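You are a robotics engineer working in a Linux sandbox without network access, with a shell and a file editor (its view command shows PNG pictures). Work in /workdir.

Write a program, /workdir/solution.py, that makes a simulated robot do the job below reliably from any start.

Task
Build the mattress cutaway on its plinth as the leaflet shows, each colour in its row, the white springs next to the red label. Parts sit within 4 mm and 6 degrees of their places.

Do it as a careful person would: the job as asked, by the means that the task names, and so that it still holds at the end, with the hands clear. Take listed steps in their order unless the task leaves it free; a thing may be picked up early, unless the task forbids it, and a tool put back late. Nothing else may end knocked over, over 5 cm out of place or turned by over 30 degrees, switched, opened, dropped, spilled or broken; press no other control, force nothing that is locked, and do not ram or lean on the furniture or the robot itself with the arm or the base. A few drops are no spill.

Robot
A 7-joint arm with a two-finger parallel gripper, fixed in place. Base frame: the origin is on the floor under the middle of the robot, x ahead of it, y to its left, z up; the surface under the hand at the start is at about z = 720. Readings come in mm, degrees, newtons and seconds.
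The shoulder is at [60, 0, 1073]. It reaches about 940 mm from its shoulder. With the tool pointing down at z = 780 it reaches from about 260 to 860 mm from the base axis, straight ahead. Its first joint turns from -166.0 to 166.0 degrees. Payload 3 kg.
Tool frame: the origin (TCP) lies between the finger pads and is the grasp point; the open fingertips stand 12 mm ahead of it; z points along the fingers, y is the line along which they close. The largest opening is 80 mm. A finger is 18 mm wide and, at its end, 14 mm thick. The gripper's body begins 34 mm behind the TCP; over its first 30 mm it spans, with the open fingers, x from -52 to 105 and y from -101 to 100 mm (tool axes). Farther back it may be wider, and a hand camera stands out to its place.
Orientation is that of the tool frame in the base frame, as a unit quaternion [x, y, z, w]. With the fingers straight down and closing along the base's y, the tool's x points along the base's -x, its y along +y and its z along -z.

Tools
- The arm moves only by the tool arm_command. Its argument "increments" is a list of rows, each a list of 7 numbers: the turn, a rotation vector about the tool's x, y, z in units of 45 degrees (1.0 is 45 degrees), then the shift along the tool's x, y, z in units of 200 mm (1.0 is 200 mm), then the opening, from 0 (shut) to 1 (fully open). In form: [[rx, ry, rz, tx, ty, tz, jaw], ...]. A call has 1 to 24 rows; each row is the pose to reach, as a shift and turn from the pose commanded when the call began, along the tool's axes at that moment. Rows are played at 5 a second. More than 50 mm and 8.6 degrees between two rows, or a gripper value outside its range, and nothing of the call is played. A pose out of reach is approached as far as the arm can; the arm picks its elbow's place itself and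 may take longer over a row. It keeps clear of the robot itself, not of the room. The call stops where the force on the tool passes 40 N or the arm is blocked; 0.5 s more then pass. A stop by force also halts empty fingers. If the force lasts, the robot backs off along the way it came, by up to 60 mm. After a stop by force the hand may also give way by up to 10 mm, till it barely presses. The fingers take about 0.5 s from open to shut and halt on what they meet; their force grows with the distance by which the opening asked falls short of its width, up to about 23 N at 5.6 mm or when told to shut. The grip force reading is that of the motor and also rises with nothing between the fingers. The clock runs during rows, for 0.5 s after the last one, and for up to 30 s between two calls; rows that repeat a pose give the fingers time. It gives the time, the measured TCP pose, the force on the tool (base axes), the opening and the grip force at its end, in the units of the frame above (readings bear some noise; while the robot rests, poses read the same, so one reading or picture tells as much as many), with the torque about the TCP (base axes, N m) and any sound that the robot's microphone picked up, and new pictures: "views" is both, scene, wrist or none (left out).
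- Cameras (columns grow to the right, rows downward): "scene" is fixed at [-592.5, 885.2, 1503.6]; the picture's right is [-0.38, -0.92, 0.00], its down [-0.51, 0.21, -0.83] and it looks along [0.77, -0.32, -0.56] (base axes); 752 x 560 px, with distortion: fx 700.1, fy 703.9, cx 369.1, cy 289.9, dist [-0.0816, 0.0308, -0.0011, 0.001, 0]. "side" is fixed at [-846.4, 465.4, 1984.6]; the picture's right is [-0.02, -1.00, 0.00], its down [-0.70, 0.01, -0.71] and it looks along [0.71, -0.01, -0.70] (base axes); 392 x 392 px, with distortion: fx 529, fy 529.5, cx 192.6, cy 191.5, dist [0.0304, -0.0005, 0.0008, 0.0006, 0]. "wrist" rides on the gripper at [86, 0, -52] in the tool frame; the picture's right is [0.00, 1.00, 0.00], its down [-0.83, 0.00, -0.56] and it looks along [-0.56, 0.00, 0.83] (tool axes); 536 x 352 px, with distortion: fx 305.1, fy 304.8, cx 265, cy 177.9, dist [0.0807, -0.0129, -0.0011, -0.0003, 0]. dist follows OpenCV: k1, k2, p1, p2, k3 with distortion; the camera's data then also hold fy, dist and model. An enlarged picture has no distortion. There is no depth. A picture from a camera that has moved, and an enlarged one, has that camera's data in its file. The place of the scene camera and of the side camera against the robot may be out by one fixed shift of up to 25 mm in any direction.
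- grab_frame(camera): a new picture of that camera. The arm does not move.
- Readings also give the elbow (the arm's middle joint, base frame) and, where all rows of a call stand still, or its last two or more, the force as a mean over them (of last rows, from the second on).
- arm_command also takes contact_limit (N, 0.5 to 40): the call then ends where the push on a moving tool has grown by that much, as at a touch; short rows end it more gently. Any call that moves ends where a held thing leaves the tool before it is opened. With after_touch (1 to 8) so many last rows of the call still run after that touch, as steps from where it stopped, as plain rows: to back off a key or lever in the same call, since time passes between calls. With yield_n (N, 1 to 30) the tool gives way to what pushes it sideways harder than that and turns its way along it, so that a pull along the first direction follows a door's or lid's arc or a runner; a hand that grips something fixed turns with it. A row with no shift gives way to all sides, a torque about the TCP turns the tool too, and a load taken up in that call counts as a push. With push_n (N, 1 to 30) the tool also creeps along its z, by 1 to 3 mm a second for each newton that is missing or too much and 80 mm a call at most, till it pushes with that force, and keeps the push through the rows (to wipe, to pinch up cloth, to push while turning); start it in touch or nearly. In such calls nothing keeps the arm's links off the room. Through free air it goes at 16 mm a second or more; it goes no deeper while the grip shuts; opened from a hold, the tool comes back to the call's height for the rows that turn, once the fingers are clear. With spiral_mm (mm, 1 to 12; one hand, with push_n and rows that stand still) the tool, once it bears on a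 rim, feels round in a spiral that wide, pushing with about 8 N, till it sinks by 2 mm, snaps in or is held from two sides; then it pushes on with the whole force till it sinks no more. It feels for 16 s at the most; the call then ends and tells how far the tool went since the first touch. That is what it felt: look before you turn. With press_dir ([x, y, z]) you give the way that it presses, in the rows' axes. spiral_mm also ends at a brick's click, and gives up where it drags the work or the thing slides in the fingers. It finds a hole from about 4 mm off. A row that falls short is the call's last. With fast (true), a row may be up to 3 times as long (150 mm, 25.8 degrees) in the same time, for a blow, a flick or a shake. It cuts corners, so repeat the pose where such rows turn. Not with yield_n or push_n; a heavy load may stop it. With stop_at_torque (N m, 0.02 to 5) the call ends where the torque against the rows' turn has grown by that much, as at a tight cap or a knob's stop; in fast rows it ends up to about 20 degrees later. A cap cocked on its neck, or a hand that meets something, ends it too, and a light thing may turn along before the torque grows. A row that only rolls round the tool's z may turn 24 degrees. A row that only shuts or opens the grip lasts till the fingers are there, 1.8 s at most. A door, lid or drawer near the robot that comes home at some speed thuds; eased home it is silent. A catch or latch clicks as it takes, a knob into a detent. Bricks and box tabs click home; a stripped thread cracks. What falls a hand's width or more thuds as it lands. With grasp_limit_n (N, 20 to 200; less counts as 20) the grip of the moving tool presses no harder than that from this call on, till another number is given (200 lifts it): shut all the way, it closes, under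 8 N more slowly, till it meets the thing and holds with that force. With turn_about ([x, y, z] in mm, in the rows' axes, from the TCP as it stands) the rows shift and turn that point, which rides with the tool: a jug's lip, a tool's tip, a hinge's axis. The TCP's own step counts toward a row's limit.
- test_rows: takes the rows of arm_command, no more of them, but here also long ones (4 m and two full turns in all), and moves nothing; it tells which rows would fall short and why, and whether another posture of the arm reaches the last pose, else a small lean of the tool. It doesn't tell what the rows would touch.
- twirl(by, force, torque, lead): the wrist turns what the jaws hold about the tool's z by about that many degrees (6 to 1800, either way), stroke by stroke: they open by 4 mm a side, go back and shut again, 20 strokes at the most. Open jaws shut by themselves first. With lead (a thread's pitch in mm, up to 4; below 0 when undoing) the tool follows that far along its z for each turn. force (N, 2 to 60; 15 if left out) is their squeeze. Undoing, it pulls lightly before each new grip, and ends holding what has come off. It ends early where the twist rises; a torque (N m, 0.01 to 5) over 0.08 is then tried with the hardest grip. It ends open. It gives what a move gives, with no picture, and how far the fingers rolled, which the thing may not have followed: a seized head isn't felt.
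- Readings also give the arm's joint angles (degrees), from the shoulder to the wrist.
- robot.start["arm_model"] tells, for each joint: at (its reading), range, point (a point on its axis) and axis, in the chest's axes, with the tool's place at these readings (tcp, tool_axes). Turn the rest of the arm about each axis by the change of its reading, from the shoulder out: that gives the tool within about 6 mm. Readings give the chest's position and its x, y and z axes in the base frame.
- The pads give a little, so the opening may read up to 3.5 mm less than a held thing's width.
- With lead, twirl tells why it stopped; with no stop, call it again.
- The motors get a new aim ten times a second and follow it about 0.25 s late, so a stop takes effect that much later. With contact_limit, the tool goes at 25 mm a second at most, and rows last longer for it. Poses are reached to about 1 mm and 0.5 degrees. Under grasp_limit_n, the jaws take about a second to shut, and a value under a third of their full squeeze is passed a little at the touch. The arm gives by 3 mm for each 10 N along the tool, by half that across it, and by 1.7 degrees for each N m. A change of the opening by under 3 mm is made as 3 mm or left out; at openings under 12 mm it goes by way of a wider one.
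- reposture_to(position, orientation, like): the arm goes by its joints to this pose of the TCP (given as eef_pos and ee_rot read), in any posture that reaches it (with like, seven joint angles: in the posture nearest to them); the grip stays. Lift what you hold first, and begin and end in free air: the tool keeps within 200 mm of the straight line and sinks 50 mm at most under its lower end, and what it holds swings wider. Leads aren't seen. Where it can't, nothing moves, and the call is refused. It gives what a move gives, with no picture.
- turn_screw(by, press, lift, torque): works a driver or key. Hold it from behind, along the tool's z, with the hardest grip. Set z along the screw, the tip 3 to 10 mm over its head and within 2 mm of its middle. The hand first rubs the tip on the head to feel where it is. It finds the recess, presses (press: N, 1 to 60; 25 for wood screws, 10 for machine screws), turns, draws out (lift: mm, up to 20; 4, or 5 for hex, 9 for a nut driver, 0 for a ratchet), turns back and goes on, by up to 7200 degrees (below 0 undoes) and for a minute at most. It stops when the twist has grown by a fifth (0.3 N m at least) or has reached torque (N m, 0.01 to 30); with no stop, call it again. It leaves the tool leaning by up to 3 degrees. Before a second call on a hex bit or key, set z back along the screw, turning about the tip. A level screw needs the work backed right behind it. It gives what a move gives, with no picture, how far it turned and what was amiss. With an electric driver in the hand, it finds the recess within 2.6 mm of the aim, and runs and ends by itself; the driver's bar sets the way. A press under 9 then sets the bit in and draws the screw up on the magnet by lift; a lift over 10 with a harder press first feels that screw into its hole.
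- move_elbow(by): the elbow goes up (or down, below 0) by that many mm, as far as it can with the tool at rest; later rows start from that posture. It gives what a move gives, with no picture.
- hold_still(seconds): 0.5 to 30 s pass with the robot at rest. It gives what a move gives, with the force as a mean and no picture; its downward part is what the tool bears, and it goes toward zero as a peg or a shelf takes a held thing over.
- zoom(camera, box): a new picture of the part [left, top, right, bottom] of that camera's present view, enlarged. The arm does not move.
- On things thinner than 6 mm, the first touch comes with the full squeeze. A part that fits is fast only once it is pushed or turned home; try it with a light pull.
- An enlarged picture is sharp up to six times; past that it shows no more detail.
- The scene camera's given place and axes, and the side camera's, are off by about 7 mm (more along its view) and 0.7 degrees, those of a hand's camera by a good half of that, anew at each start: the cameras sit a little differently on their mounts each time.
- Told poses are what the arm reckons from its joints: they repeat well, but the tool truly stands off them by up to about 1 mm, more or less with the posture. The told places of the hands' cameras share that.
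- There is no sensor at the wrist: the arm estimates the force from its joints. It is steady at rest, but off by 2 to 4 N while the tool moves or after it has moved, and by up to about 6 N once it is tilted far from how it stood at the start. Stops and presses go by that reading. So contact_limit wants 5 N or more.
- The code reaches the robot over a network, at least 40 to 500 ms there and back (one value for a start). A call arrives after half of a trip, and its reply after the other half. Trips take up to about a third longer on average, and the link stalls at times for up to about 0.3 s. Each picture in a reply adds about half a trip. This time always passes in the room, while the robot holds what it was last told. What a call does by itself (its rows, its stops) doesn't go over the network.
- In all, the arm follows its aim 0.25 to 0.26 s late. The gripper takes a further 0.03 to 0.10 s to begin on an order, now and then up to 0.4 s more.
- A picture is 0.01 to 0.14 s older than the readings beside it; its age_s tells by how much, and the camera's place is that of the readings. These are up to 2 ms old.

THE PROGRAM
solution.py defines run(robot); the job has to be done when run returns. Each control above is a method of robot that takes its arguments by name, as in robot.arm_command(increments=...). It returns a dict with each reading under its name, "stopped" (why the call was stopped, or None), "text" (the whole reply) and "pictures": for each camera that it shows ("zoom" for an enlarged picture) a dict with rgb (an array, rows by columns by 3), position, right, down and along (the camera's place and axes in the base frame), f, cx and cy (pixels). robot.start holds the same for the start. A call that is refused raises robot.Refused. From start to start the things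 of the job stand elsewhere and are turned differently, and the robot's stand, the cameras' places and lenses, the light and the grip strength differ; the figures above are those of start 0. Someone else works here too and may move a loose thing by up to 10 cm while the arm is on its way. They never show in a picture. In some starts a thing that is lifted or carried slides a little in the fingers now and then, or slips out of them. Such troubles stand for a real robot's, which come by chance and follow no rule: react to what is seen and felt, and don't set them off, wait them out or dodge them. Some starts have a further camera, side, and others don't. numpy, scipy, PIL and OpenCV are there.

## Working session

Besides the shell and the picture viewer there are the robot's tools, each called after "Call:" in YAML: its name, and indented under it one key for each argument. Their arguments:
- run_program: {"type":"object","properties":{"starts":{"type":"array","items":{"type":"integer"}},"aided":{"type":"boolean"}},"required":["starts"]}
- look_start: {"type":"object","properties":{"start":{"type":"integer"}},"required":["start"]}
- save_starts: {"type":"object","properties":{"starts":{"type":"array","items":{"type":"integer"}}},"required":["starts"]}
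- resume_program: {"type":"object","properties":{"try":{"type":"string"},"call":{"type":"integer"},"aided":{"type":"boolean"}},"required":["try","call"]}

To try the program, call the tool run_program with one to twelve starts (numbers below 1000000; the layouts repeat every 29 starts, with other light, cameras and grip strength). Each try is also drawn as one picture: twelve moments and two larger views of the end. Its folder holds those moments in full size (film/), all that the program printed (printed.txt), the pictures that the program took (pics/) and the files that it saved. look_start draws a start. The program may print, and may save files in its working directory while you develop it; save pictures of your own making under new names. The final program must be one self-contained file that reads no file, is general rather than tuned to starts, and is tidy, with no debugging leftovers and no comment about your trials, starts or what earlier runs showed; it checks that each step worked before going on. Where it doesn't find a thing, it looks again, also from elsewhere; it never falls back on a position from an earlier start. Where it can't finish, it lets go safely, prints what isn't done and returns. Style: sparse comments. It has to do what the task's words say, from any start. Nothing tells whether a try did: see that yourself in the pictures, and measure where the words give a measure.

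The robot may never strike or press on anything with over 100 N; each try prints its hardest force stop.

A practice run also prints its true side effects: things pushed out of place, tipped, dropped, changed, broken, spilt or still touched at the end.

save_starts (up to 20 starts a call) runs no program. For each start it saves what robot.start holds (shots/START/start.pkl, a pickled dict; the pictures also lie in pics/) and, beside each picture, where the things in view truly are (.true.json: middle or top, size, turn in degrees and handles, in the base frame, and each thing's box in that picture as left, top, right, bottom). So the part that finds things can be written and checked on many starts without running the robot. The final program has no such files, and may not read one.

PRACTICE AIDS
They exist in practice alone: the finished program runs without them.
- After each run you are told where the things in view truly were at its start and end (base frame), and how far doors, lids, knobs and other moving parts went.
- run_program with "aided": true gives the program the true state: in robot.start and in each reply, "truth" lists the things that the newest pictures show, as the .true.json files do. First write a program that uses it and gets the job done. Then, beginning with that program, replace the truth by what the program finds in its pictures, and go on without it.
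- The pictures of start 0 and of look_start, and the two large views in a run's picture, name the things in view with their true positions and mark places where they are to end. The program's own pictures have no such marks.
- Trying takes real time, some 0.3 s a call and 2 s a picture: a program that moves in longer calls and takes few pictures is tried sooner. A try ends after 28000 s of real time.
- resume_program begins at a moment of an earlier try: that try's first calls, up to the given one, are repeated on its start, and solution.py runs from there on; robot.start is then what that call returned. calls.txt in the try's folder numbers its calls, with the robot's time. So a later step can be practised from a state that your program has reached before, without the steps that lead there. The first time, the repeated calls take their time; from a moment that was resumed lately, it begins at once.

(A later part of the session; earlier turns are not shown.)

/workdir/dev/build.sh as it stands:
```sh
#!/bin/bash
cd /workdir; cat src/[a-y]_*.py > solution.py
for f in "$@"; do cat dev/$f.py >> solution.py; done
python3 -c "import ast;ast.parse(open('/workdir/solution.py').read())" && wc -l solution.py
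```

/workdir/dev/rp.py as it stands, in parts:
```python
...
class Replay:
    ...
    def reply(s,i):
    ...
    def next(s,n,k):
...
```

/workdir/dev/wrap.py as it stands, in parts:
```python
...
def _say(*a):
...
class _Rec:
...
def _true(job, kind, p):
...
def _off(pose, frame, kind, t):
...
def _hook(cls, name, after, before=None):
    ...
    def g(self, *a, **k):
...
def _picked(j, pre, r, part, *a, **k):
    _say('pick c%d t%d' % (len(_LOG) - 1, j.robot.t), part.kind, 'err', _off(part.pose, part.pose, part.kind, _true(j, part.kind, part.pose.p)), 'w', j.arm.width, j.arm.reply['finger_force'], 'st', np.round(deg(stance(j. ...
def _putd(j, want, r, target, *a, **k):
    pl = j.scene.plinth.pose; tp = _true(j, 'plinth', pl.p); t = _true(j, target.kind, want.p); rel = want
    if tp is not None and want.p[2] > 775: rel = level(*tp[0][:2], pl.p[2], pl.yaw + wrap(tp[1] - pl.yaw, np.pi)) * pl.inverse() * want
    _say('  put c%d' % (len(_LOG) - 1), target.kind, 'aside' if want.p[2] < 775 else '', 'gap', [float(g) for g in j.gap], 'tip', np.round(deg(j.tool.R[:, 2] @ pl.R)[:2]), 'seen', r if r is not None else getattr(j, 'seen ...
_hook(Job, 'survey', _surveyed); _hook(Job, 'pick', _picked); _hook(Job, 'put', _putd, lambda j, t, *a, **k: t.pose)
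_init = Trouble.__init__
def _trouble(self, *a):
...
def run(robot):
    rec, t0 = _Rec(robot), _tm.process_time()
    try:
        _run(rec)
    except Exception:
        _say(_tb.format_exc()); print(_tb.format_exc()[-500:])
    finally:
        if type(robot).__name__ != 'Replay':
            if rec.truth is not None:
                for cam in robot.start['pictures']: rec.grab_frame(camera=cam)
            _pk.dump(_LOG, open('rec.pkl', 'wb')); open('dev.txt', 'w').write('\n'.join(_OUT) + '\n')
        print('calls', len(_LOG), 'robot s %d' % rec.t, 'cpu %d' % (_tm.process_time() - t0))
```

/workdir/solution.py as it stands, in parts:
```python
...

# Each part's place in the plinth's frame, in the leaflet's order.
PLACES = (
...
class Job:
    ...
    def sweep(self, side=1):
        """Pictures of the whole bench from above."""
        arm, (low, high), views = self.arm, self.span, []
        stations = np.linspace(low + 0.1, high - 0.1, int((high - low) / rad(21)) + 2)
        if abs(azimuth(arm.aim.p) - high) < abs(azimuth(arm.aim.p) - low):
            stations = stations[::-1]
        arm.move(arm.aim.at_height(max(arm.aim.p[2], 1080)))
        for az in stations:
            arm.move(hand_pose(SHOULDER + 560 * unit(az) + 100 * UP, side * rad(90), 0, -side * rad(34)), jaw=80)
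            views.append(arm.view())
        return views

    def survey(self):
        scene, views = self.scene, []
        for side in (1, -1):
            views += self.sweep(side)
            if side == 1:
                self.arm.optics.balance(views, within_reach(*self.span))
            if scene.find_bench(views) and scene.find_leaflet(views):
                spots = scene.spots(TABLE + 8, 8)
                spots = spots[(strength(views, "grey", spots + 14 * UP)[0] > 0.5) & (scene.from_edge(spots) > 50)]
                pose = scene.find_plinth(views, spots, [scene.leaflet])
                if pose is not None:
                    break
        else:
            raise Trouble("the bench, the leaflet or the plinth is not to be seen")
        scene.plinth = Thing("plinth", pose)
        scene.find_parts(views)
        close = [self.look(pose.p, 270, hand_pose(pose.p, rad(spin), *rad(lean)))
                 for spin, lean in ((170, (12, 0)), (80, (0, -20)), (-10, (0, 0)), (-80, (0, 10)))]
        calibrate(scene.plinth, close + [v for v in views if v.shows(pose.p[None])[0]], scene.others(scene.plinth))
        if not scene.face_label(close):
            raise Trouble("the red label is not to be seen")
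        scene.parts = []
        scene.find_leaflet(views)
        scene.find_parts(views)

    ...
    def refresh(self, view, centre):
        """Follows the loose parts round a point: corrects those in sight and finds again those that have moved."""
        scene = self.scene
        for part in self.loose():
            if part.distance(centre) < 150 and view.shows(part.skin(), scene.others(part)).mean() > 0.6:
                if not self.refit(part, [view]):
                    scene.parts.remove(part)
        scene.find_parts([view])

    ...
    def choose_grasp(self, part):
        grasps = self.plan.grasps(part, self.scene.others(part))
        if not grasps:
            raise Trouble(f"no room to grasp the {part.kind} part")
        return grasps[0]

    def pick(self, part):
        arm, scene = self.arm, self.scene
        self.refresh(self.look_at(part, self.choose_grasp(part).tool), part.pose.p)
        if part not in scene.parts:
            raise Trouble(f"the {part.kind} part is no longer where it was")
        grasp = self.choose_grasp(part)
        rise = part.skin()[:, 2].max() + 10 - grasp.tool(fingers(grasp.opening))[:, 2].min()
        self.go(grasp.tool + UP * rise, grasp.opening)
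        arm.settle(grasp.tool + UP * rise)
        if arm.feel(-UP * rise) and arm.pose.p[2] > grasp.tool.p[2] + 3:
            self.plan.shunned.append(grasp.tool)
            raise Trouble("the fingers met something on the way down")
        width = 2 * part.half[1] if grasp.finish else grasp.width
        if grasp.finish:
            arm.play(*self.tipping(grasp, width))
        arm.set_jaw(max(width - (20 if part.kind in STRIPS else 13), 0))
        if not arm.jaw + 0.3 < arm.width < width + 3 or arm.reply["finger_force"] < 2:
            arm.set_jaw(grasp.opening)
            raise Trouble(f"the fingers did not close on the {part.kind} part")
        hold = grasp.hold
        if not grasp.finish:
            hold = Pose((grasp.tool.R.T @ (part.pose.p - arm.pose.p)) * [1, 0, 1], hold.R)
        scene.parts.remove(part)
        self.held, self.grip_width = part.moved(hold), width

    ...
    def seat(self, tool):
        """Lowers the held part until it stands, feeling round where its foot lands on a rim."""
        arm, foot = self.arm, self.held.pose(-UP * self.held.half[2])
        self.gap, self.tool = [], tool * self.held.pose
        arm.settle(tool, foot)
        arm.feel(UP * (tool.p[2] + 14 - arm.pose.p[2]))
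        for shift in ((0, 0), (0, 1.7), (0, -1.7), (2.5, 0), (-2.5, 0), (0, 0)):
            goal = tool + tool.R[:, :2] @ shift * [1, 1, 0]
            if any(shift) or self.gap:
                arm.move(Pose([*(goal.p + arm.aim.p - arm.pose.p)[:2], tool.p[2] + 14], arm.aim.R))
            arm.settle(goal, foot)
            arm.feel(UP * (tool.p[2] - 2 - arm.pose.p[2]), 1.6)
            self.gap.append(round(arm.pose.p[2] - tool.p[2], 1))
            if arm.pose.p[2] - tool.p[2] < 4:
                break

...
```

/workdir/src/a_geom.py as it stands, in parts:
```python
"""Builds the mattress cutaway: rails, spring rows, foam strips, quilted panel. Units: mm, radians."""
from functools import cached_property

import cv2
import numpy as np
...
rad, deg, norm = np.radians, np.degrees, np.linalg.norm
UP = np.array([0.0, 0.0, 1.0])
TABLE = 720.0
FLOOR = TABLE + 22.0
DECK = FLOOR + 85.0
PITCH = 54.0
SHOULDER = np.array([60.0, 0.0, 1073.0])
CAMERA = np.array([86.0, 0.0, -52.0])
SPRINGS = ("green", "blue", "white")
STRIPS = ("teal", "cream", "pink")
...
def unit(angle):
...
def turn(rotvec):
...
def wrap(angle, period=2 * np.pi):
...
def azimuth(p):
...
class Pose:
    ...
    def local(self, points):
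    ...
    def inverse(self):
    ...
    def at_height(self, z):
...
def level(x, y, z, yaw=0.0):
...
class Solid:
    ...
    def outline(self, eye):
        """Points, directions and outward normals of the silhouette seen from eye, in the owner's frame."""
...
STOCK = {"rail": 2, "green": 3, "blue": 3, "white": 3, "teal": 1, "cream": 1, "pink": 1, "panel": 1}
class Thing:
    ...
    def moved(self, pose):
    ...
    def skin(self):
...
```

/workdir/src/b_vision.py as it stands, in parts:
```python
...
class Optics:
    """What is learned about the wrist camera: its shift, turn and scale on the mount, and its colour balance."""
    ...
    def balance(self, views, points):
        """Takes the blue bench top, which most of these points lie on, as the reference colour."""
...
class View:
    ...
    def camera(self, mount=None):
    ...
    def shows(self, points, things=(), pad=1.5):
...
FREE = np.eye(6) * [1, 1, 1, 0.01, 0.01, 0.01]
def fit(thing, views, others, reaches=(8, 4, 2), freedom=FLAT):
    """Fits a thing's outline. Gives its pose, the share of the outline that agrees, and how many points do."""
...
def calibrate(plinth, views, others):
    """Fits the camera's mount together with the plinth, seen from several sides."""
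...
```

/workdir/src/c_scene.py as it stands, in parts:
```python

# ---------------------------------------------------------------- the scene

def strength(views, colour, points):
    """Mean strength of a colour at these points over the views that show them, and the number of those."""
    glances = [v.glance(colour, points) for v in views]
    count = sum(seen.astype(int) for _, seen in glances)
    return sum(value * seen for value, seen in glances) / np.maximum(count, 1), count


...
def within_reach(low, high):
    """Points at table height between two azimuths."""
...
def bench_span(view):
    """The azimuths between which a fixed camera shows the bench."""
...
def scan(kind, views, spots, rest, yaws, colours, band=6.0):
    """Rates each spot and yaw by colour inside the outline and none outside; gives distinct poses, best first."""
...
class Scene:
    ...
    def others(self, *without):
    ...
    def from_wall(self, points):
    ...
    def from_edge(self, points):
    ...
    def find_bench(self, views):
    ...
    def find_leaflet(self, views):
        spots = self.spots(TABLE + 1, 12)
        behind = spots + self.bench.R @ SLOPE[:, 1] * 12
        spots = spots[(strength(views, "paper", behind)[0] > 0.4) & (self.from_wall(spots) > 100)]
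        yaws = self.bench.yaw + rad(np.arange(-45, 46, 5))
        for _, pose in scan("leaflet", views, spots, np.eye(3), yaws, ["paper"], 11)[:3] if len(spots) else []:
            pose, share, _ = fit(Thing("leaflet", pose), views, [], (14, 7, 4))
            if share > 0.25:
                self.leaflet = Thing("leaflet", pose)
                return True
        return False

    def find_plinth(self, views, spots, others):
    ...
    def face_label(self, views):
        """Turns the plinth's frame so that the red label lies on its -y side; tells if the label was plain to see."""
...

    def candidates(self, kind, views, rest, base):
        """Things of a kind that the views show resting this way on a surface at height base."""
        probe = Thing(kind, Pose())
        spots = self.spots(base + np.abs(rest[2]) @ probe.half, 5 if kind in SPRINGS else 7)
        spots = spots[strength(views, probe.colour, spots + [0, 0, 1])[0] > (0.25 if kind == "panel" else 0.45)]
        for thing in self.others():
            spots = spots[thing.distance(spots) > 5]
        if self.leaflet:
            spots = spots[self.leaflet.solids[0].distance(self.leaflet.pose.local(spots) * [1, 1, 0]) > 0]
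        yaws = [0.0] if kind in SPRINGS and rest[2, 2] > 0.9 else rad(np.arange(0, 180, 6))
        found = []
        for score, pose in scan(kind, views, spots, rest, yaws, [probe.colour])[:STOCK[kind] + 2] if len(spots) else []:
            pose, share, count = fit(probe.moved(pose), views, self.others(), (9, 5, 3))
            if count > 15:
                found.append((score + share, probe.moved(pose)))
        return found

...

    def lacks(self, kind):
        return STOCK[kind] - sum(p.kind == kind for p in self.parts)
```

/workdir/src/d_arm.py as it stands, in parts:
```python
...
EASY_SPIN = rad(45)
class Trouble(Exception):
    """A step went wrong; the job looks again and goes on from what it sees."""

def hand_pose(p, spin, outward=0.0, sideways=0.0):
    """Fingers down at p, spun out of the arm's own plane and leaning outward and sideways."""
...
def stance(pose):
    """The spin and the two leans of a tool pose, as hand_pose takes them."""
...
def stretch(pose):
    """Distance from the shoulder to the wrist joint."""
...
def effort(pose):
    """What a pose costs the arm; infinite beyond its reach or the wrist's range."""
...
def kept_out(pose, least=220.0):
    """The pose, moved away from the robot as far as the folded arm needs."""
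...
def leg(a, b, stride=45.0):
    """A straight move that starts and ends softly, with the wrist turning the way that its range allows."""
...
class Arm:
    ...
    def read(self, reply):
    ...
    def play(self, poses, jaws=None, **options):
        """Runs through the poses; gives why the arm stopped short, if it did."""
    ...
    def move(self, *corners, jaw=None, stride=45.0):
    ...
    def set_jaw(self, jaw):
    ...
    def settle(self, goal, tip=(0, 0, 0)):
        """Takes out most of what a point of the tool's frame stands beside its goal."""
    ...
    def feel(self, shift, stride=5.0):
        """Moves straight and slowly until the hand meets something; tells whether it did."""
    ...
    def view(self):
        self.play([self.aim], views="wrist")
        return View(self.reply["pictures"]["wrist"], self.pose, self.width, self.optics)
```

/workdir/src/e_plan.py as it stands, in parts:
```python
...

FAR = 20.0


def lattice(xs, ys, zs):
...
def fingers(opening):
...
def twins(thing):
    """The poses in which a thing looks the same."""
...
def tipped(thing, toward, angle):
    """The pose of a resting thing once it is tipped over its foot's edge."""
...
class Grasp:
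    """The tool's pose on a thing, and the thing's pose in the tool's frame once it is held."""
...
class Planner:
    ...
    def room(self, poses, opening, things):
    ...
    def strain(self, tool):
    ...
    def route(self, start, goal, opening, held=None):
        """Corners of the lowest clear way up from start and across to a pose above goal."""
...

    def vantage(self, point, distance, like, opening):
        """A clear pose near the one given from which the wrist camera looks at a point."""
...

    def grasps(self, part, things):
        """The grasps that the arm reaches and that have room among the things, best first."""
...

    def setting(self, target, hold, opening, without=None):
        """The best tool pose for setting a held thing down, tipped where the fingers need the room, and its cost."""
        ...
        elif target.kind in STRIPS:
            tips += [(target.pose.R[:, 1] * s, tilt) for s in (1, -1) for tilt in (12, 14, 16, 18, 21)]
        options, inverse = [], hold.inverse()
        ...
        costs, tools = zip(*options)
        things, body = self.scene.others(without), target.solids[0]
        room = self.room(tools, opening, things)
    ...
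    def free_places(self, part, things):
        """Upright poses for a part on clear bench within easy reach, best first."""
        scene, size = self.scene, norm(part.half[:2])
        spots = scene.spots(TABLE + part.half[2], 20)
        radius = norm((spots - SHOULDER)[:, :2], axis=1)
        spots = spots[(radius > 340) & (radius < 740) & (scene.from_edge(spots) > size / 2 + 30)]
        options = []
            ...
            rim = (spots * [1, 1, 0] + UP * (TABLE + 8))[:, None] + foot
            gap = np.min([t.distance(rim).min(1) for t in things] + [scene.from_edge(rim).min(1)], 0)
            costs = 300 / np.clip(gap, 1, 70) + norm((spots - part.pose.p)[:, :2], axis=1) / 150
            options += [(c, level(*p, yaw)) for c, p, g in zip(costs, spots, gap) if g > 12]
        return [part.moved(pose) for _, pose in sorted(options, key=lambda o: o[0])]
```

View /workdir/dev/a.jpg

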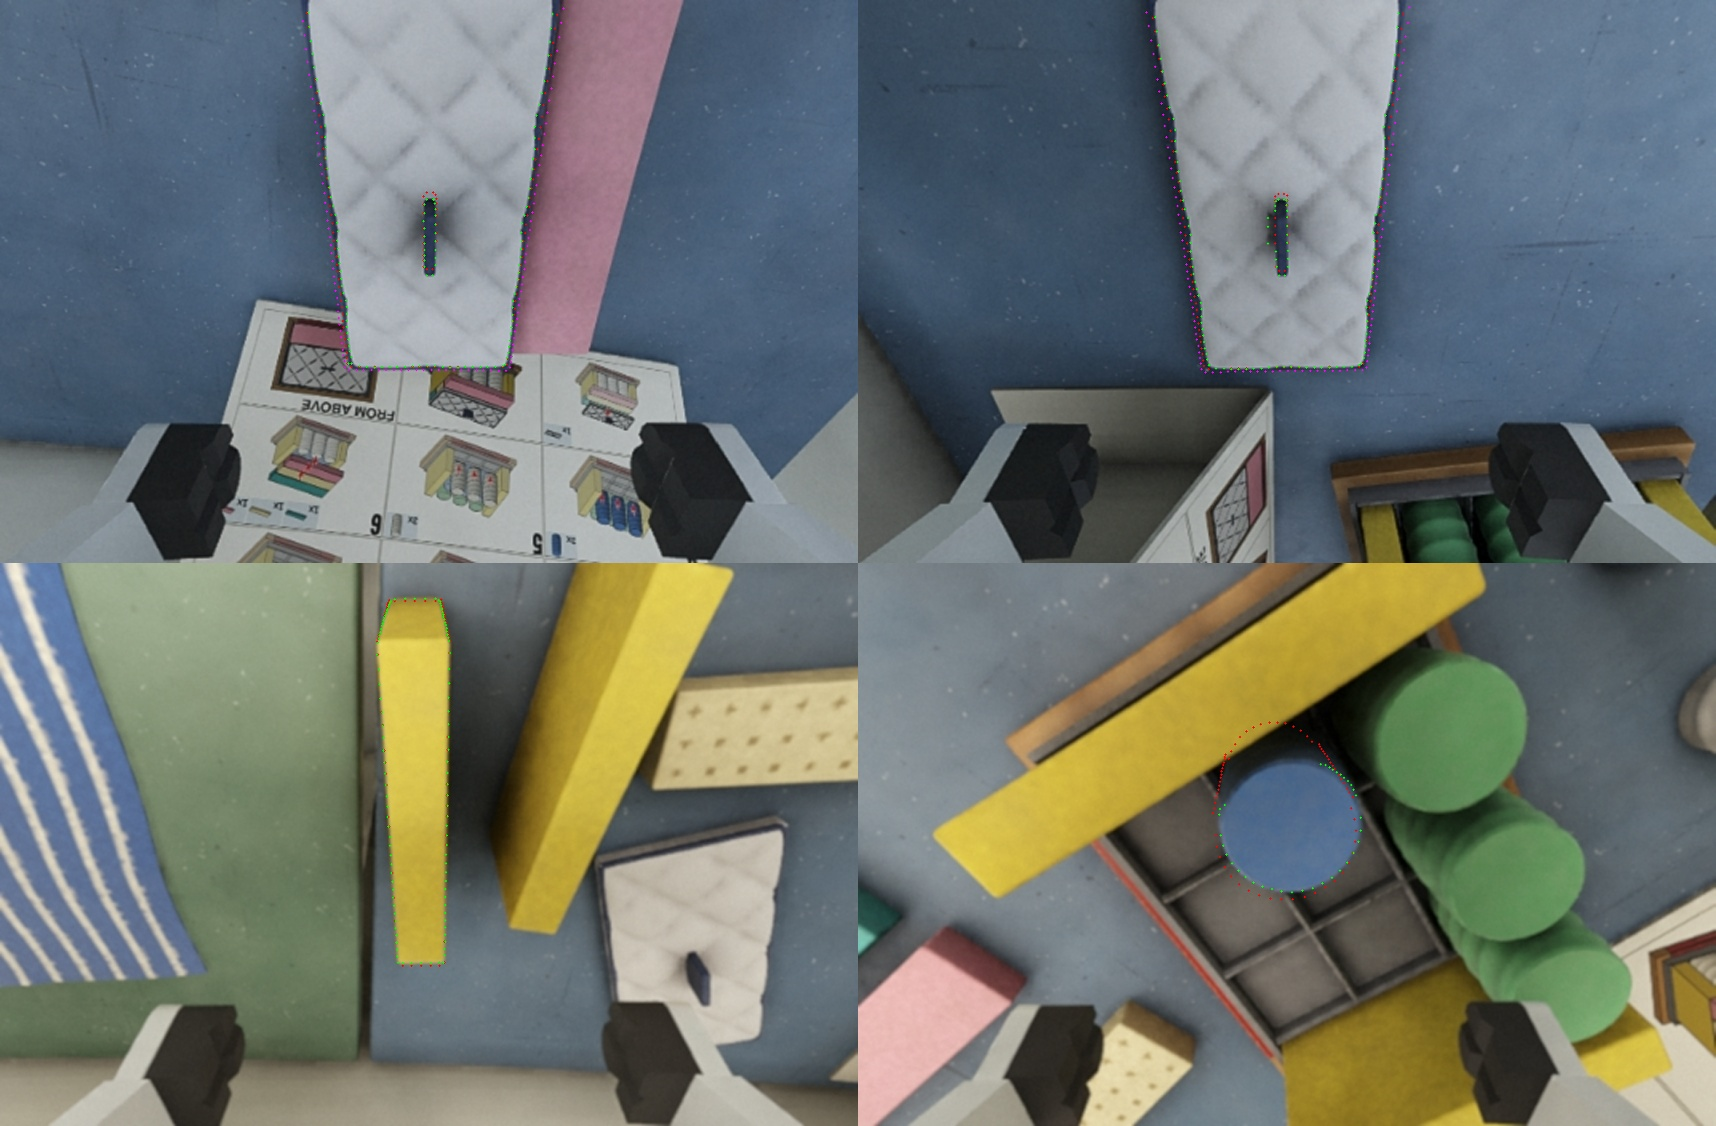

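```bash
cd /workdir; python3 - <<'E'
p='/workdir/src/c_scene.py'; s=open(p).read()
a=s.index('    def candidates(self, kind')
s=s[:a]+'''    def lacks(self, kind):
        return STOCK[kind] - sum(p.kind == kind for p in self.parts)

    def in_sight(self, thing, views):
        """The largest share of a thing's outline that one of the views should show."""
        solid = next(s for s in thing.solids if s.colour)
        outlines = [(v, thing.pose(solid.outline(thing.pose.local(v.camera().p))[0])) for v in views]
        return max(v.shows(points, self.others(thing)).sum() / max(len(points), 1) for v, points in outlines)

    def refit(self, thing, views):
        """Corrects a thing's pose if the views show it about there; gives the share of its outline that agrees."""
        pose, share, count = fit(thing, views, self.others(thing))
        if share > SURE and count > 20:
            thing.pose = pose
        return share if count > 20 else min(share, SURE)

    def candidates(self, kind, views, rest=UPRIGHT, base=TABLE):
        """Unknown things of a kind that the views show resting this way on a surface at height base."""
        probe = Thing(kind, Pose())
        spots = self.spots(base + np.abs(rest[2]) @ probe.half, 5 if kind in SPRINGS else 7)
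        spots = spots[strength(views, probe.colour, spots + UP)[0] > (0.25 if kind == "panel" else 0.45)]
        for thing in self.others():
            spots = spots[thing.distance(spots) > 5]
        spots = spots[self.leaflet.solids[0].distance(self.leaflet.pose.local(spots) * [1, 1, 0]) > 0]
        yaws = [0.0] if kind in SPRINGS and rest is UPRIGHT else rad(np.arange(0, 180, 6))
        found = []
        for score, pose in scan(kind, views, spots, rest, yaws, [probe.colour])[:STOCK[kind] + 2] if len(spots) else []:
            pose, share, count = fit(probe.moved(pose), views, self.others(), (9, 5, 3))
            if count > 15:
                found.append((score + share, probe.moved(pose)))
        return found

    def fits_in(self, thing):
        return all(t.distance(thing.skin()).min() > -6 for t in self.others())

    def find_parts(self, views, unseen=()):
        """Adds the parts that the views show and the scene lacks, or that have come from an unseen place nearby."""
        kinds = [k for k in STOCK if self.lacks(k) or any(p.kind == k for p in unseen)]
        for merit, thing in sorted((c for k in kinds for c in self.candidates(k, views)), key=lambda c: -c[0]):
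            if merit < 0.95 or not self.fits_in(thing):
                continue
            gone = [p for p in unseen if p.kind == thing.kind and p in self.parts and norm(p.pose.p - thing.pose.p) < 125]
            if gone and merit > 1.4 and not self.lacks(thing.kind):
                self.parts.remove(min(gone, key=lambda p: norm(p.pose.p - thing.pose.p)))
            if self.lacks(thing.kind):
                self.parts.append(thing)

    def follow(self, parts, views):
        """Corrects those of the parts that are in sight and finds again those that have moved; gives the sure ones."""
        unseen = [p for p in parts if self.in_sight(p, views) < 0.6]
        shares = {p: self.refit(p, views) for p in parts if p not in unseen}
        self.parts = [p for p in self.parts if shares.get(p, 1) > 0.3]
        self.find_parts(views, unseen)
        return [p for p in shares if shares[p] > SURE]

    def find_fallen(self, views):
        """Adds lacking parts that lie on their side, aslant or on top of other things."""
        for kind in [k for k in STOCK if self.lacks(k)]:
            rests = [UPRIGHT] + [ON_SIDE] * (kind in SPRINGS or kind == "rail") + [ON_FACE] * (kind == "rail")
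            found = []
            for rest in rests:
                for base in (TABLE, FLOOR + 5, DECK, DECK + 22):
                    for _, thing in sorted(self.candidates(kind, views, rest, base), key=lambda c: -c[0])[:2]:
                        level_share = fit(thing, views, self.others(), (2,))[1]
                        pose, share, _ = fit(thing, views, self.others(), (14, 9, 5, 3, 2), FREE)
                        found += [(level_share + 0.08 * (base == TABLE), thing), (share, thing.moved(pose))]
            for share, thing in sorted(found, key=lambda c: -c[0]):
                if share > SURE and self.lacks(kind) and self.fits_in(thing):
                    self.parts.append(thing)
'''
s=s.replace('''def strength(views''','''SURE = 0.5
UPRIGHT, ON_SIDE, ON_FACE = np.eye(3), turn([0, np.pi / 2, 0]), turn([np.pi / 2, 0, 0])


def strength(views''').replace("spots, np.eye(3), yaws","spots, UPRIGHT, yaws")
s=s.replace("the scene\n\nSURE","the scene\n\nSURE")
open(p,'w').write(s)

p='/workdir/src/e_plan.py'; s=open(p).read()
a=s.index('    def vantage(self'); b=s.index('    def grasps(self')
s=s[:a]+'''    def vantage(self, point, distance, spin, things, slant=0.0):
        """A clear pose, spun about as given, from which the wrist camera looks at a point with this slant."""
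        sight, options = np.array([-np.sin(SIGHT), 0, np.cos(SIGHT)]), []
        for change, tip, outward in lattice(np.arange(-150, 181, 30), (0, 15, 31), (0, 15, 30, -15)):
            R = hand_pose(point, spin + rad(change), rad(outward)).R @ turn([0, rad(tip), 0])
            price = 0.025 * abs(change) + 0.25 * abs(deg(np.arccos(min(-R[2] @ sight, 1)) - slant))
            for more in (0, 30, 70, 130):
                pose = Pose(point - R @ (CAMERA + sight * (distance + more)), R)
                if 210 < stretch(pose) < 705:
                    options.append((self.strain(pose) + price + more / 12, pose))
        options = sorted((o for o in options if np.isfinite(o[0])), key=lambda o: o[0])
        for i in range(0, len(options), 20):
            poses = [pose for _, pose in options[i:i + 20]]
            clear = np.flatnonzero(self.room(poses, 80, things) > 12)
            if len(clear):
                return poses[clear[0]]
        raise Trouble("no place to look from")

    def holds(self, part):
        """Ways to close the fingers on a part, whatever stands round it."""
        depth, shifts, sides = 8.0, [0], [(0, 2 * part.half[1], 0)]
        if part.kind == "rail":
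            depth, shifts = 10.0, [0, 25, -25, 50, -50]
        elif part.kind in STRIPS:
            depth, shifts = 2.0, [0, 20, -20, 40, -40, 65, -65]
        elif part.kind == "panel":
            depth, sides = -15.0, [(0, 6, 0), (np.pi / 2, 32, 8)]
        poses = twins(part)
        if part.kind != "panel":
            poses += twins(part.moved(part.pose * Pose(R=turn([np.pi, 0, 0]))))
        for twin in poses:
            for (spin, width, cost), pitch, shift in product(sides, (0, 10, -10, 20, -20, 30, -30, 40, -40, 47, -47), shifts):
                grip = level(0, 0, 0, spin) * Pose((shift, 0, part.half[2] - depth), turn([0, np.pi + rad(pitch), 0]))
                tool, hold, price = twin * grip, grip.inverse(), cost + 0.15 * abs(pitch) + 0.08 * abs(shift)
                if tool.R[2, 2] > -0.62 or abs(tool.R[2, 1]) > 0.4:
                    continue
                yield Grasp(tool, hold, width, price + 20 * abs(tool.R[2, 1]))
                if part.kind == "rail" and twin.R[2, 2] > 0.99 and stretch(tool) > 690 and abs(pitch) <= 20:
                    toward = twin.R[:, 1] * np.sign(twin.R[:, 1] @ (SHOULDER - twin.p))
                    for roll in (10, 17, 24, 30, 36):
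                        finish = tipped(part.moved(twin), toward, rad(roll)) * grip
                        span = (width + 24 * np.sin(rad(roll))) / np.cos(rad(roll))
                        yield Grasp(Pose(tool.p + toward * roll / 9, finish.R), hold, span, price + 4 + roll / 5, finish)

'''+s[b:]
s=s.replace("FAR = 20.0\n","FAR = 20.0\nSIGHT = rad(31)\n")
s=s.replace("def setting(self, target, hold, opening, without=None):","def setting(self, target, hold, opening, things):")
s=s.replace("things, body = self.scene.others(without), target.solids[0]","body = target.solids[0]")
s=s.replace("for tilt in (12, 14, 16, 18, 21)]","for tilt in (14, 16, 18, 20, 23)]")
s=s.replace("(radius > 340) & (radius < 740) & (scene.from_edge(spots) > size / 2 + 30)]","(radius > 320) & (radius < 760) & (scene.from_edge(spots) > 35)]")
s=s.replace("scene, size = self.scene, norm(part.half[:2])","scene = self.scene")
s=s.replace("[scene.from_edge(rim).min(1)], 0)","[scene.from_wall(rim).min(1), scene.from_edge(rim).min(1) + 30], 0)")
s=s.replace("if g > 12]","if g > 8]").replace("spots = scene.spots(TABLE + part.half[2], 20)","spots = scene.spots(TABLE + part.half[2], 14)")
open(p,'w').write(s)
p='/workdir/src/a_geom.py'; s=open(p).read()
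s=s.replace("from functools import cached_property\n","from functools import cached_property\nfrom itertools import product\n")
open(p,'w').write(s)
E
cat > src/f_job.py <<'E'


# ---------------------------------------------------------------- the job

# Each part's place in the plinth's frame, in the leaflet's order.
PLACES = (
    [("rail", level(x, 0, FLOOR + 42.5, np.pi / 2)) for x in (-96, 96)]
    + [(c, level(x, y, FLOOR + 42.5)) for c, y in zip(SPRINGS, (PITCH, 0, -PITCH)) for x in (-PITCH, PITCH, 0)]
    + [(c, level(0, y, DECK + 11)) for c, y in zip(STRIPS, (PITCH, 0, -PITCH))]
    + [("panel", level(0, PITCH / 2, DECK + 29.5))]
)
SQUEEZE = {"rail": 24, "panel": 32, **{c: 12 for c in SPRINGS + STRIPS}}


class Job:
    def __init__(self, robot):
        self.robot, self.arm, self.scene = robot, Arm(robot), Scene()
        self.plan = Planner(self.scene)
        self.span = bench_span(View(robot.start["pictures"]["scene"], self.arm.pose, self.arm.width, Optics()))
        self.held, self.grip_width = None, 0.0
        self.placed, self.tries, self.searches, self.mishap = {}, [0] * len(PLACES), 0, None

    def place(self, index):
        kind, pose = PLACES[index]
        return Thing(kind, self.scene.plinth.pose.at_height(0) * pose)

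    def stack(self, count=len(PLACES)):
        return [self.place(i) for i in range(count)]

    def loose(self):
        return [p for p in self.scene.parts if p not in self.placed.values()]

    # ------------------------------------------------------------ looking

    def go(self, goal, jaw=None):
        self.arm.move(*self.plan.route(self.arm.aim, goal, self.arm.width, self.held), goal, jaw=jaw)

    def look(self, point, distance, spin=None, slant=0.0):
        spin = stance(self.arm.aim)[0] if spin is None else spin
        self.go(self.plan.vantage(point, distance, spin, self.scene.others(), slant), None if self.held else 80)
        return self.arm.view()

    def look_round(self, point, distance):
        return [self.look(point, distance, rad(spin), SIGHT) for spin in (165, 45, -75)]

    def sweep(self, side=1):
        """Pictures of the whole bench from above."""
        arm, (low, high), views = self.arm, self.span, []
        stations = np.linspace(low + 0.1, high - 0.1, int((high - low) / rad(21)) + 2)
        if abs(azimuth(arm.aim.p) - high) < abs(azimuth(arm.aim.p) - low):
            stations = stations[::-1]
        arm.move(kept_out(arm.aim.at_height(max(arm.aim.p[2], 1020))))
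        for az in stations:
            arm.move(hand_pose(SHOULDER + 560 * unit(az) + 100 * UP, side * rad(90), 0, -side * rad(34)), jaw=80)
            views.append(arm.view())
        return views

    def survey(self):
        scene, views = self.scene, []
        for side in (1, -1):
            views += self.sweep(side)
            if side == 1:
                self.arm.optics.balance(views, within_reach(*self.span))
            if scene.find_bench(views) and scene.find_leaflet(views):
                spots = scene.spots(TABLE + 8, 8)
                spots = spots[(strength(views, "grey", spots + 14 * UP)[0] > 0.5) & (scene.from_edge(spots) > 50)]
                pose = scene.find_plinth(views, spots, [scene.leaflet])
                if pose is not None:
                    break
        else:
            raise Trouble("the bench, the leaflet or the plinth is not to be seen")
        scene.plinth = Thing("plinth", pose)
        scene.find_parts(views)
        close = [self.look(pose.p, distance, rad(spin), slant) for spin, far in ((170, 300), (80, 220), (-10, 300), (-90, 220))
                 for distance, slant in ((far, 0.0), (520 - far, SIGHT))]
        calibrate(scene.plinth, close + [v for v in views if v.shows(pose.p[None])[0]], scene.others(scene.plinth))
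        if not scene.face_label(close):
            raise Trouble("the red label is not to be seen")
        scene.parts = []
        scene.find_leaflet(views)
        scene.find_parts(views)

    def search(self, views):
        """Brings the scene up to date after something has fallen or gone."""
        scene = self.scene
        for index, part in list(self.placed.items()):
            if scene.in_sight(part, views) > 0.6 and fit(part, views, scene.others(part), (3, 2))[1] < 0.35:
                del self.placed[index]
        scene.follow(self.loose(), views)
        scene.find_fallen(views)

    def offset(self, index):
        """How far a placed part is from its place: its shift in the place's frame, and its turn."""
        pose = self.place(index).pose.inverse() * self.placed[index].pose
        return pose.p, 0.0 if PLACES[index][0] in SPRINGS else wrap(pose.yaw, np.pi)

    def sits(self, index):
        shift, twist = self.offset(index)
        allowed = 2.2 if index > 10 and self.tries[index] < 3 else 3.4
        return norm(shift) < allowed and abs(twist) < rad(allowed * 0.7)

    def inspect(self):
        """Measures the uppermost parts on the plinth; those that are off their places count as loose again."""
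        scene = self.scene
        top = max(p.pose.p[2] + p.half[2] for p in self.placed.values())
        centre = scene.plinth.pose.at_height(top).p
        views = [self.look(centre, 250)]
        parts = {i: p for i, p in self.placed.items() if scene.in_sight(p, views) > 0.5 and not self.covered(i)}
        doubtful = [i for i, p in parts.items() if scene.refit(p, views) <= SURE or not self.sits(i)]
        if doubtful:
            spin = stance(self.arm.aim)[0]
            views.append(self.look(centre, 250, spin + np.pi * (1 if spin < EASY_SPIN else -1)))
        for index in doubtful:
            if scene.refit(parts[index], views) <= SURE:
                scene.parts.remove(self.placed.pop(index))
                self.mishap = centre
            elif not self.sits(index) and not (parts[index].kind in STRIPS and self.nudge(index)):
                del self.placed[index]
            elif not self.sits(index):
                return self.inspect()

    def covered(self, index):
        return any(i > 10 for i in self.placed) if index <= 10 else index in (11, 12) and 14 in self.placed

    # ------------------------------------------------------------ handling

    def choose_grasp(self, part):
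        grasps = self.plan.grasps(part, self.scene.others(part))
        if not grasps:
            raise Trouble(f"no room to grasp the {part.kind} part")
        return grasps[0]

    def pick(self, part):
        arm, scene = self.arm, self.scene
        centre, size = part.pose.p, 150 + part.half[0]
        views = [self.look(centre, size + 20 * (part.half[2] > 20), stance(self.choose_grasp(part).tool)[0])]
        if part not in scene.follow(self.loose(), views):
            if part in scene.parts:
                scene.parts.remove(part)
            self.mishap = centre
            raise Trouble(f"the {part.kind} part is no longer where it was")
        grasp = self.choose_grasp(part)
        rise = part.skin()[:, 2].max() + 10 - grasp.tool(fingers(grasp.opening))[:, 2].min()
        self.go(grasp.tool + UP * rise, grasp.opening)
        arm.settle(grasp.tool)
        if arm.feel(-UP * rise) and arm.pose.p[2] > grasp.tool.p[2] + 3:
            self.plan.shunned.append(grasp.tool)
            raise Trouble("the fingers met something on the way down")
        width, hold = grasp.width, grasp.hold
        if grasp.finish:
            width, steps = 2 * part.half[1], np.linspace(0, 1, 13)[1:]
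            arm.play([arm.aim + (grasp.finish.p - grasp.tool.p) * t + UP * 3 * np.sin(np.pi * t) for t in steps],
                     grasp.width + 6 + (width - grasp.width - 6) * steps)
        else:
            hold = hold + (grasp.tool.p - arm.pose.p) @ arm.pose.R * [1, 0, 1]
        arm.set_jaw(max(width - SQUEEZE[part.kind], 0))
        if not max(arm.jaw + 0.25, width / 3) < arm.width < width + 3 or arm.reply["finger_force"] < 1.5:
            arm.set_jaw(grasp.opening)
            self.plan.shunned.append(grasp.tool)
            raise Trouble(f"the fingers did not close on the {part.kind} part")
        scene.parts.remove(part)
        self.held, self.grip_width, self.origin = part.moved(hold), width, part.moved(grasp.tool * grasp.hold)

    def release_opening(self):
        return self.grip_width + (7 if self.held.kind in SPRINGS else 12)

    def setting(self, target, things=()):
        return self.plan.setting(target, self.held.pose, self.release_opening(), self.scene.others() + list(things))

    def put(self, target):
        arm, held = self.arm, self.held
        tool, cost = self.setting(target)
        if not np.isfinite(cost):
            raise Trouble(f"no room to set the {held.kind} part down")
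        self.go(tool + UP * (95 if held.half[2] > 20 else 35))
        self.over = arm.view()
        self.seat(tool, target)
        arm.set_jaw(self.release_opening())
        self.scene.parts.append(target)
        self.held = None
        arm.move(arm.aim + UP * 40, stride=12)

    def seat(self, tool, target):
        """Lowers the held part until it stands, feeling round where its foot lands on a rim."""
        arm, foot = self.arm, self.held.pose(-UP * self.held.half[2])
        in_tray = abs(target.pose.p[2] - target.half[2] - FLOOR) < 1
        self.gap, self.tool = [], tool * self.held.pose
        arm.settle(tool, foot)
        arm.feel(UP * (tool.p[2] + (14 if in_tray else 8) - arm.pose.p[2]))
        for shift in ((0, 0), (2, 0), (-2, 0), (0, 1.7), (0, -1.7), (0, 0)):
            goal = tool + target.pose.R[:, :2] @ shift
            if self.gap:
                arm.move(arm.aim + UP * (tool.p[2] + 14 - arm.pose.p[2]))
            arm.settle(goal, foot)
            arm.feel(UP * (tool.p[2] - 0.5 - arm.pose.p[2]), 1.6)
            self.gap.append(round(arm.pose.p[2] - tool.p[2], 1))
            if arm.pose.p[2] - tool.p[2] < 3 or not in_tray:
                break

    def set_aside(self):
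        """Stands the held part on clear bench, where it can be taken again with the fingers straight down."""
        stack = self.stack()
        spots = self.plan.free_places(self.held.moved(self.arm.pose * self.held.pose), self.scene.others() + stack)
        for target in spots[:400:4]:
            if self.setting(target, stack)[1] < 15:
                return self.put(target)
        self.put(self.origin)

    def nudge(self, index):
        """Pushes a strip to its place with the sides of the fingers; tells whether there was room to."""
        arm, part, target = self.arm, self.placed[index], self.place(index)
        shift, twist = self.offset(index)
        axis = int(abs(shift[1]) + 47 * abs(twist) > abs(shift[0]))
        side, opening = np.sign(shift[axis]) * target.pose.R[:, axis], (8, 80)[axis]
        beyond = (part.skin() @ side).max() - target.pose.p @ side - target.half[axis]
        self.tries[index] += 1
        for way in sorted((side, -side), key=lambda x: effort(Pose(target.pose.p, np.c_[x, np.cross(x, UP), -UP]))):
            end = Pose(target.pose.p + side * (target.half[axis] + 8.5) + UP * 12, np.c_[way, np.cross(way, UP), -UP])
            start = end + side * (beyond + 5)
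            if self.tries[index] < 7 and np.isfinite(effort(start)) and self.plan.room([start], opening, self.scene.others())[0] > 2:
                self.go(start + UP * 25, opening)
                arm.settle(start)
                if not arm.feel(-UP * 25):
                    arm.settle(start)
                    arm.feel(end.p - start.p, 2.0)
                    arm.move(arm.aim + side * 4, stride=4)
                arm.move(arm.aim + UP * 30, stride=15)
                part.pose = part.pose + -side * abs(shift[axis])
                return True
        return False

    # ------------------------------------------------------------ the order of work

    def hemmed_in(self, index):
        """A strip that the hand could not get at once this place is filled."""
        fixed = [self.scene.plinth, self.scene.leaflet] + self.stack(index + 1)
        for part in self.loose():
            if part.kind in STRIPS and index <= 10 and self.scene.plinth.distance(part.skin()).min() < 110:
                if not any(g.room > 3 for g in self.plan.grasps(part, fixed)) and self.plan.grasps(part, self.scene.others(part)):
                    return part
        return None

    def next_part(self, index):
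        """The part to pick next: one that is in the way, or else the easiest of the kind that is due."""
        plinth, kind = self.scene.plinth, PLACES[index][0]
        astray = [p for p in self.loose() if (np.abs(plinth.pose.local(p.pose.p)[:2]) < plinth.half[:2]).all()]
        if astray:
            return max(astray, key=lambda p: p.pose.p[2])
        costs = {p: min([g.cost for g in self.plan.grasps(p, self.scene.others(p))] + [np.inf]) for p in self.loose() if p.kind == kind}
        return self.hemmed_in(index) or min(costs, key=costs.get, default=None)

    def advance(self, index):
        part = self.next_part(index)
        if part is None:
            self.searches += 1
            if self.searches > 6:
                raise Stuck(f"a {PLACES[index][0]} part is not to be found")
            return self.search(self.sweep((-1) ** (self.searches + 1)))
        self.pick(part)
        target = self.place(index)
        steep = part.kind in SPRINGS and self.held.pose.R[2, 2] > -np.cos(rad(25))
        if part.kind != target.kind or steep or self.setting(target)[1] > 45:
            return self.set_aside()
        self.put(target)
        self.placed[index] = target
        self.tries[index] += 1
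        self.inspect()

    def recover(self):
        """Gets the hand clear after a step went wrong, and notes where a lost part has to be looked for."""
        arm = self.arm
        if self.held and ("left the tool" in (arm.reply["stopped"] or "") or arm.reply["finger_force"] < 1 or arm.width < self.grip_width / 3):
            self.held, self.mishap = None, arm.pose.at_height(TABLE + 40).p
        arm.play(leg(arm.aim, kept_out(arm.aim + UP * 40), 15))

    def build(self):
        self.survey()
        for _ in range(60):
            todo = [i for i in range(len(PLACES)) if i not in self.placed]
            if not todo:
                break
            try:
                if self.held:
                    self.set_aside()
                elif self.mishap is not None:
                    point, self.mishap = self.mishap, None
                    self.search(self.look_round(point, 300))
                else:
                    self.advance(todo[0])
            except Trouble as trouble:
                print("Looking again:", trouble)
                self.recover()


def run(robot):
    Job(robot).build()
E
python3 - <<'E'
p='/workdir/src/d_arm.py'; s=open(p).read()
s=s.replace('''def hand_pose(''','''class Stuck(Exception):
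    """The job cannot be finished."""


def hand_pose(''')
open(p,'w').write(s)
p='/workdir/dev/wrap.py'; s=open(p).read()
a=s.index('def _putd'); b=s.index('_init = Trouble')
s=s[:a]+'''def _seat(j, tool, target):
    h = j.arm.pose * j.held.pose; t = _true(j, target.kind, h.p); pl = j.scene.plinth.pose
    j.slide = '?' if t is None else '%s t%d' % (np.round((t[0] - h.p) @ j.arm.pose.R), t[2] - round(deg(np.arccos(min(1, h.R[2, 2])))))
def _seated(j, pre, r, tool, target):
    _say('  put c%d' % (len(_LOG) - 1), target.kind, 'aside' if target.pose.p[2] < 775 else '', 'inhand', j.slide, 'gap', [float(g) for g in j.gap], 'tip', np.round(deg(j.tool.R[:, 2] @ j.scene.plinth.pose.R)[:2]))
def _report(j, i):
    pl = j.scene.plinth.pose; want = j.place(i).pose; kind = PLACES[i][0]; t = _true(j, kind, want.p); tp = j.true_plinth = _true(j, 'plinth', pl.p) or j.true_plinth
    if tp is None: return '?'
    return _off(level(*tp[0][:2], pl.p[2], pl.yaw + wrap(tp[1] - pl.yaw, np.pi)) * pl.inverse() * want, pl, kind, t)
def _inspected(j, pre, r):
    i = max(pre); lost = [k for k in pre if k not in j.placed]
    _say('    insp c%d' % (len(_LOG) - 1), i, 'seen', (j.placed[i].pose.p - j.place(i).pose.p)[:2] @ j.scene.plinth.pose.R[:2, :2] if i in j.placed else '-', 'TRUE', _report(j, i), ('UNPLACED %s' % lost) if lost else '')
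def _nudged(j, pre, r, i): _say('    NUDGE c%d' % (len(_LOG) - 1), i, pre, r)
def _searched(j, pre, r, views): _say('  SEARCH c%d' % (len(_LOG) - 1), 'lacks', [k for k in STOCK if j.scene.lacks(k)], 'new', [(p.kind, np.round(p.pose.p), round(deg(np.arccos(min(1, abs(p.pose.R[2, 2]))))), _off(p.pose, Pose(), p.kind, _true(j, p.kind, p.pose.p))) for p in j.scene.parts if p not in pre])
_hook(Job, 'survey', _surveyed); _hook(Job, 'pick', _picked); _hook(Job, 'seat', _seated, _seat); _hook(Job, 'inspect', _inspected, lambda j: list(j.placed))
_hook(Job, 'nudge', _nudged, lambda j, i: (j.offset(i)[0][:2], round(deg(j.offset(i)[1]), 1), _report(j, i))); _hook(Job, 'search', _searched, lambda j, v: list(j.scene.parts))
'''+s[b:]
s=s.replace("        print('calls',","        print('calls',")
s=s.replace("print(_tb.format_exc()[-500:])","print(_tb.format_exc()[-120:])")
open(p,'w').write(s)
E
dev/build.sh wrap
```

```text
1273 solution.py
```

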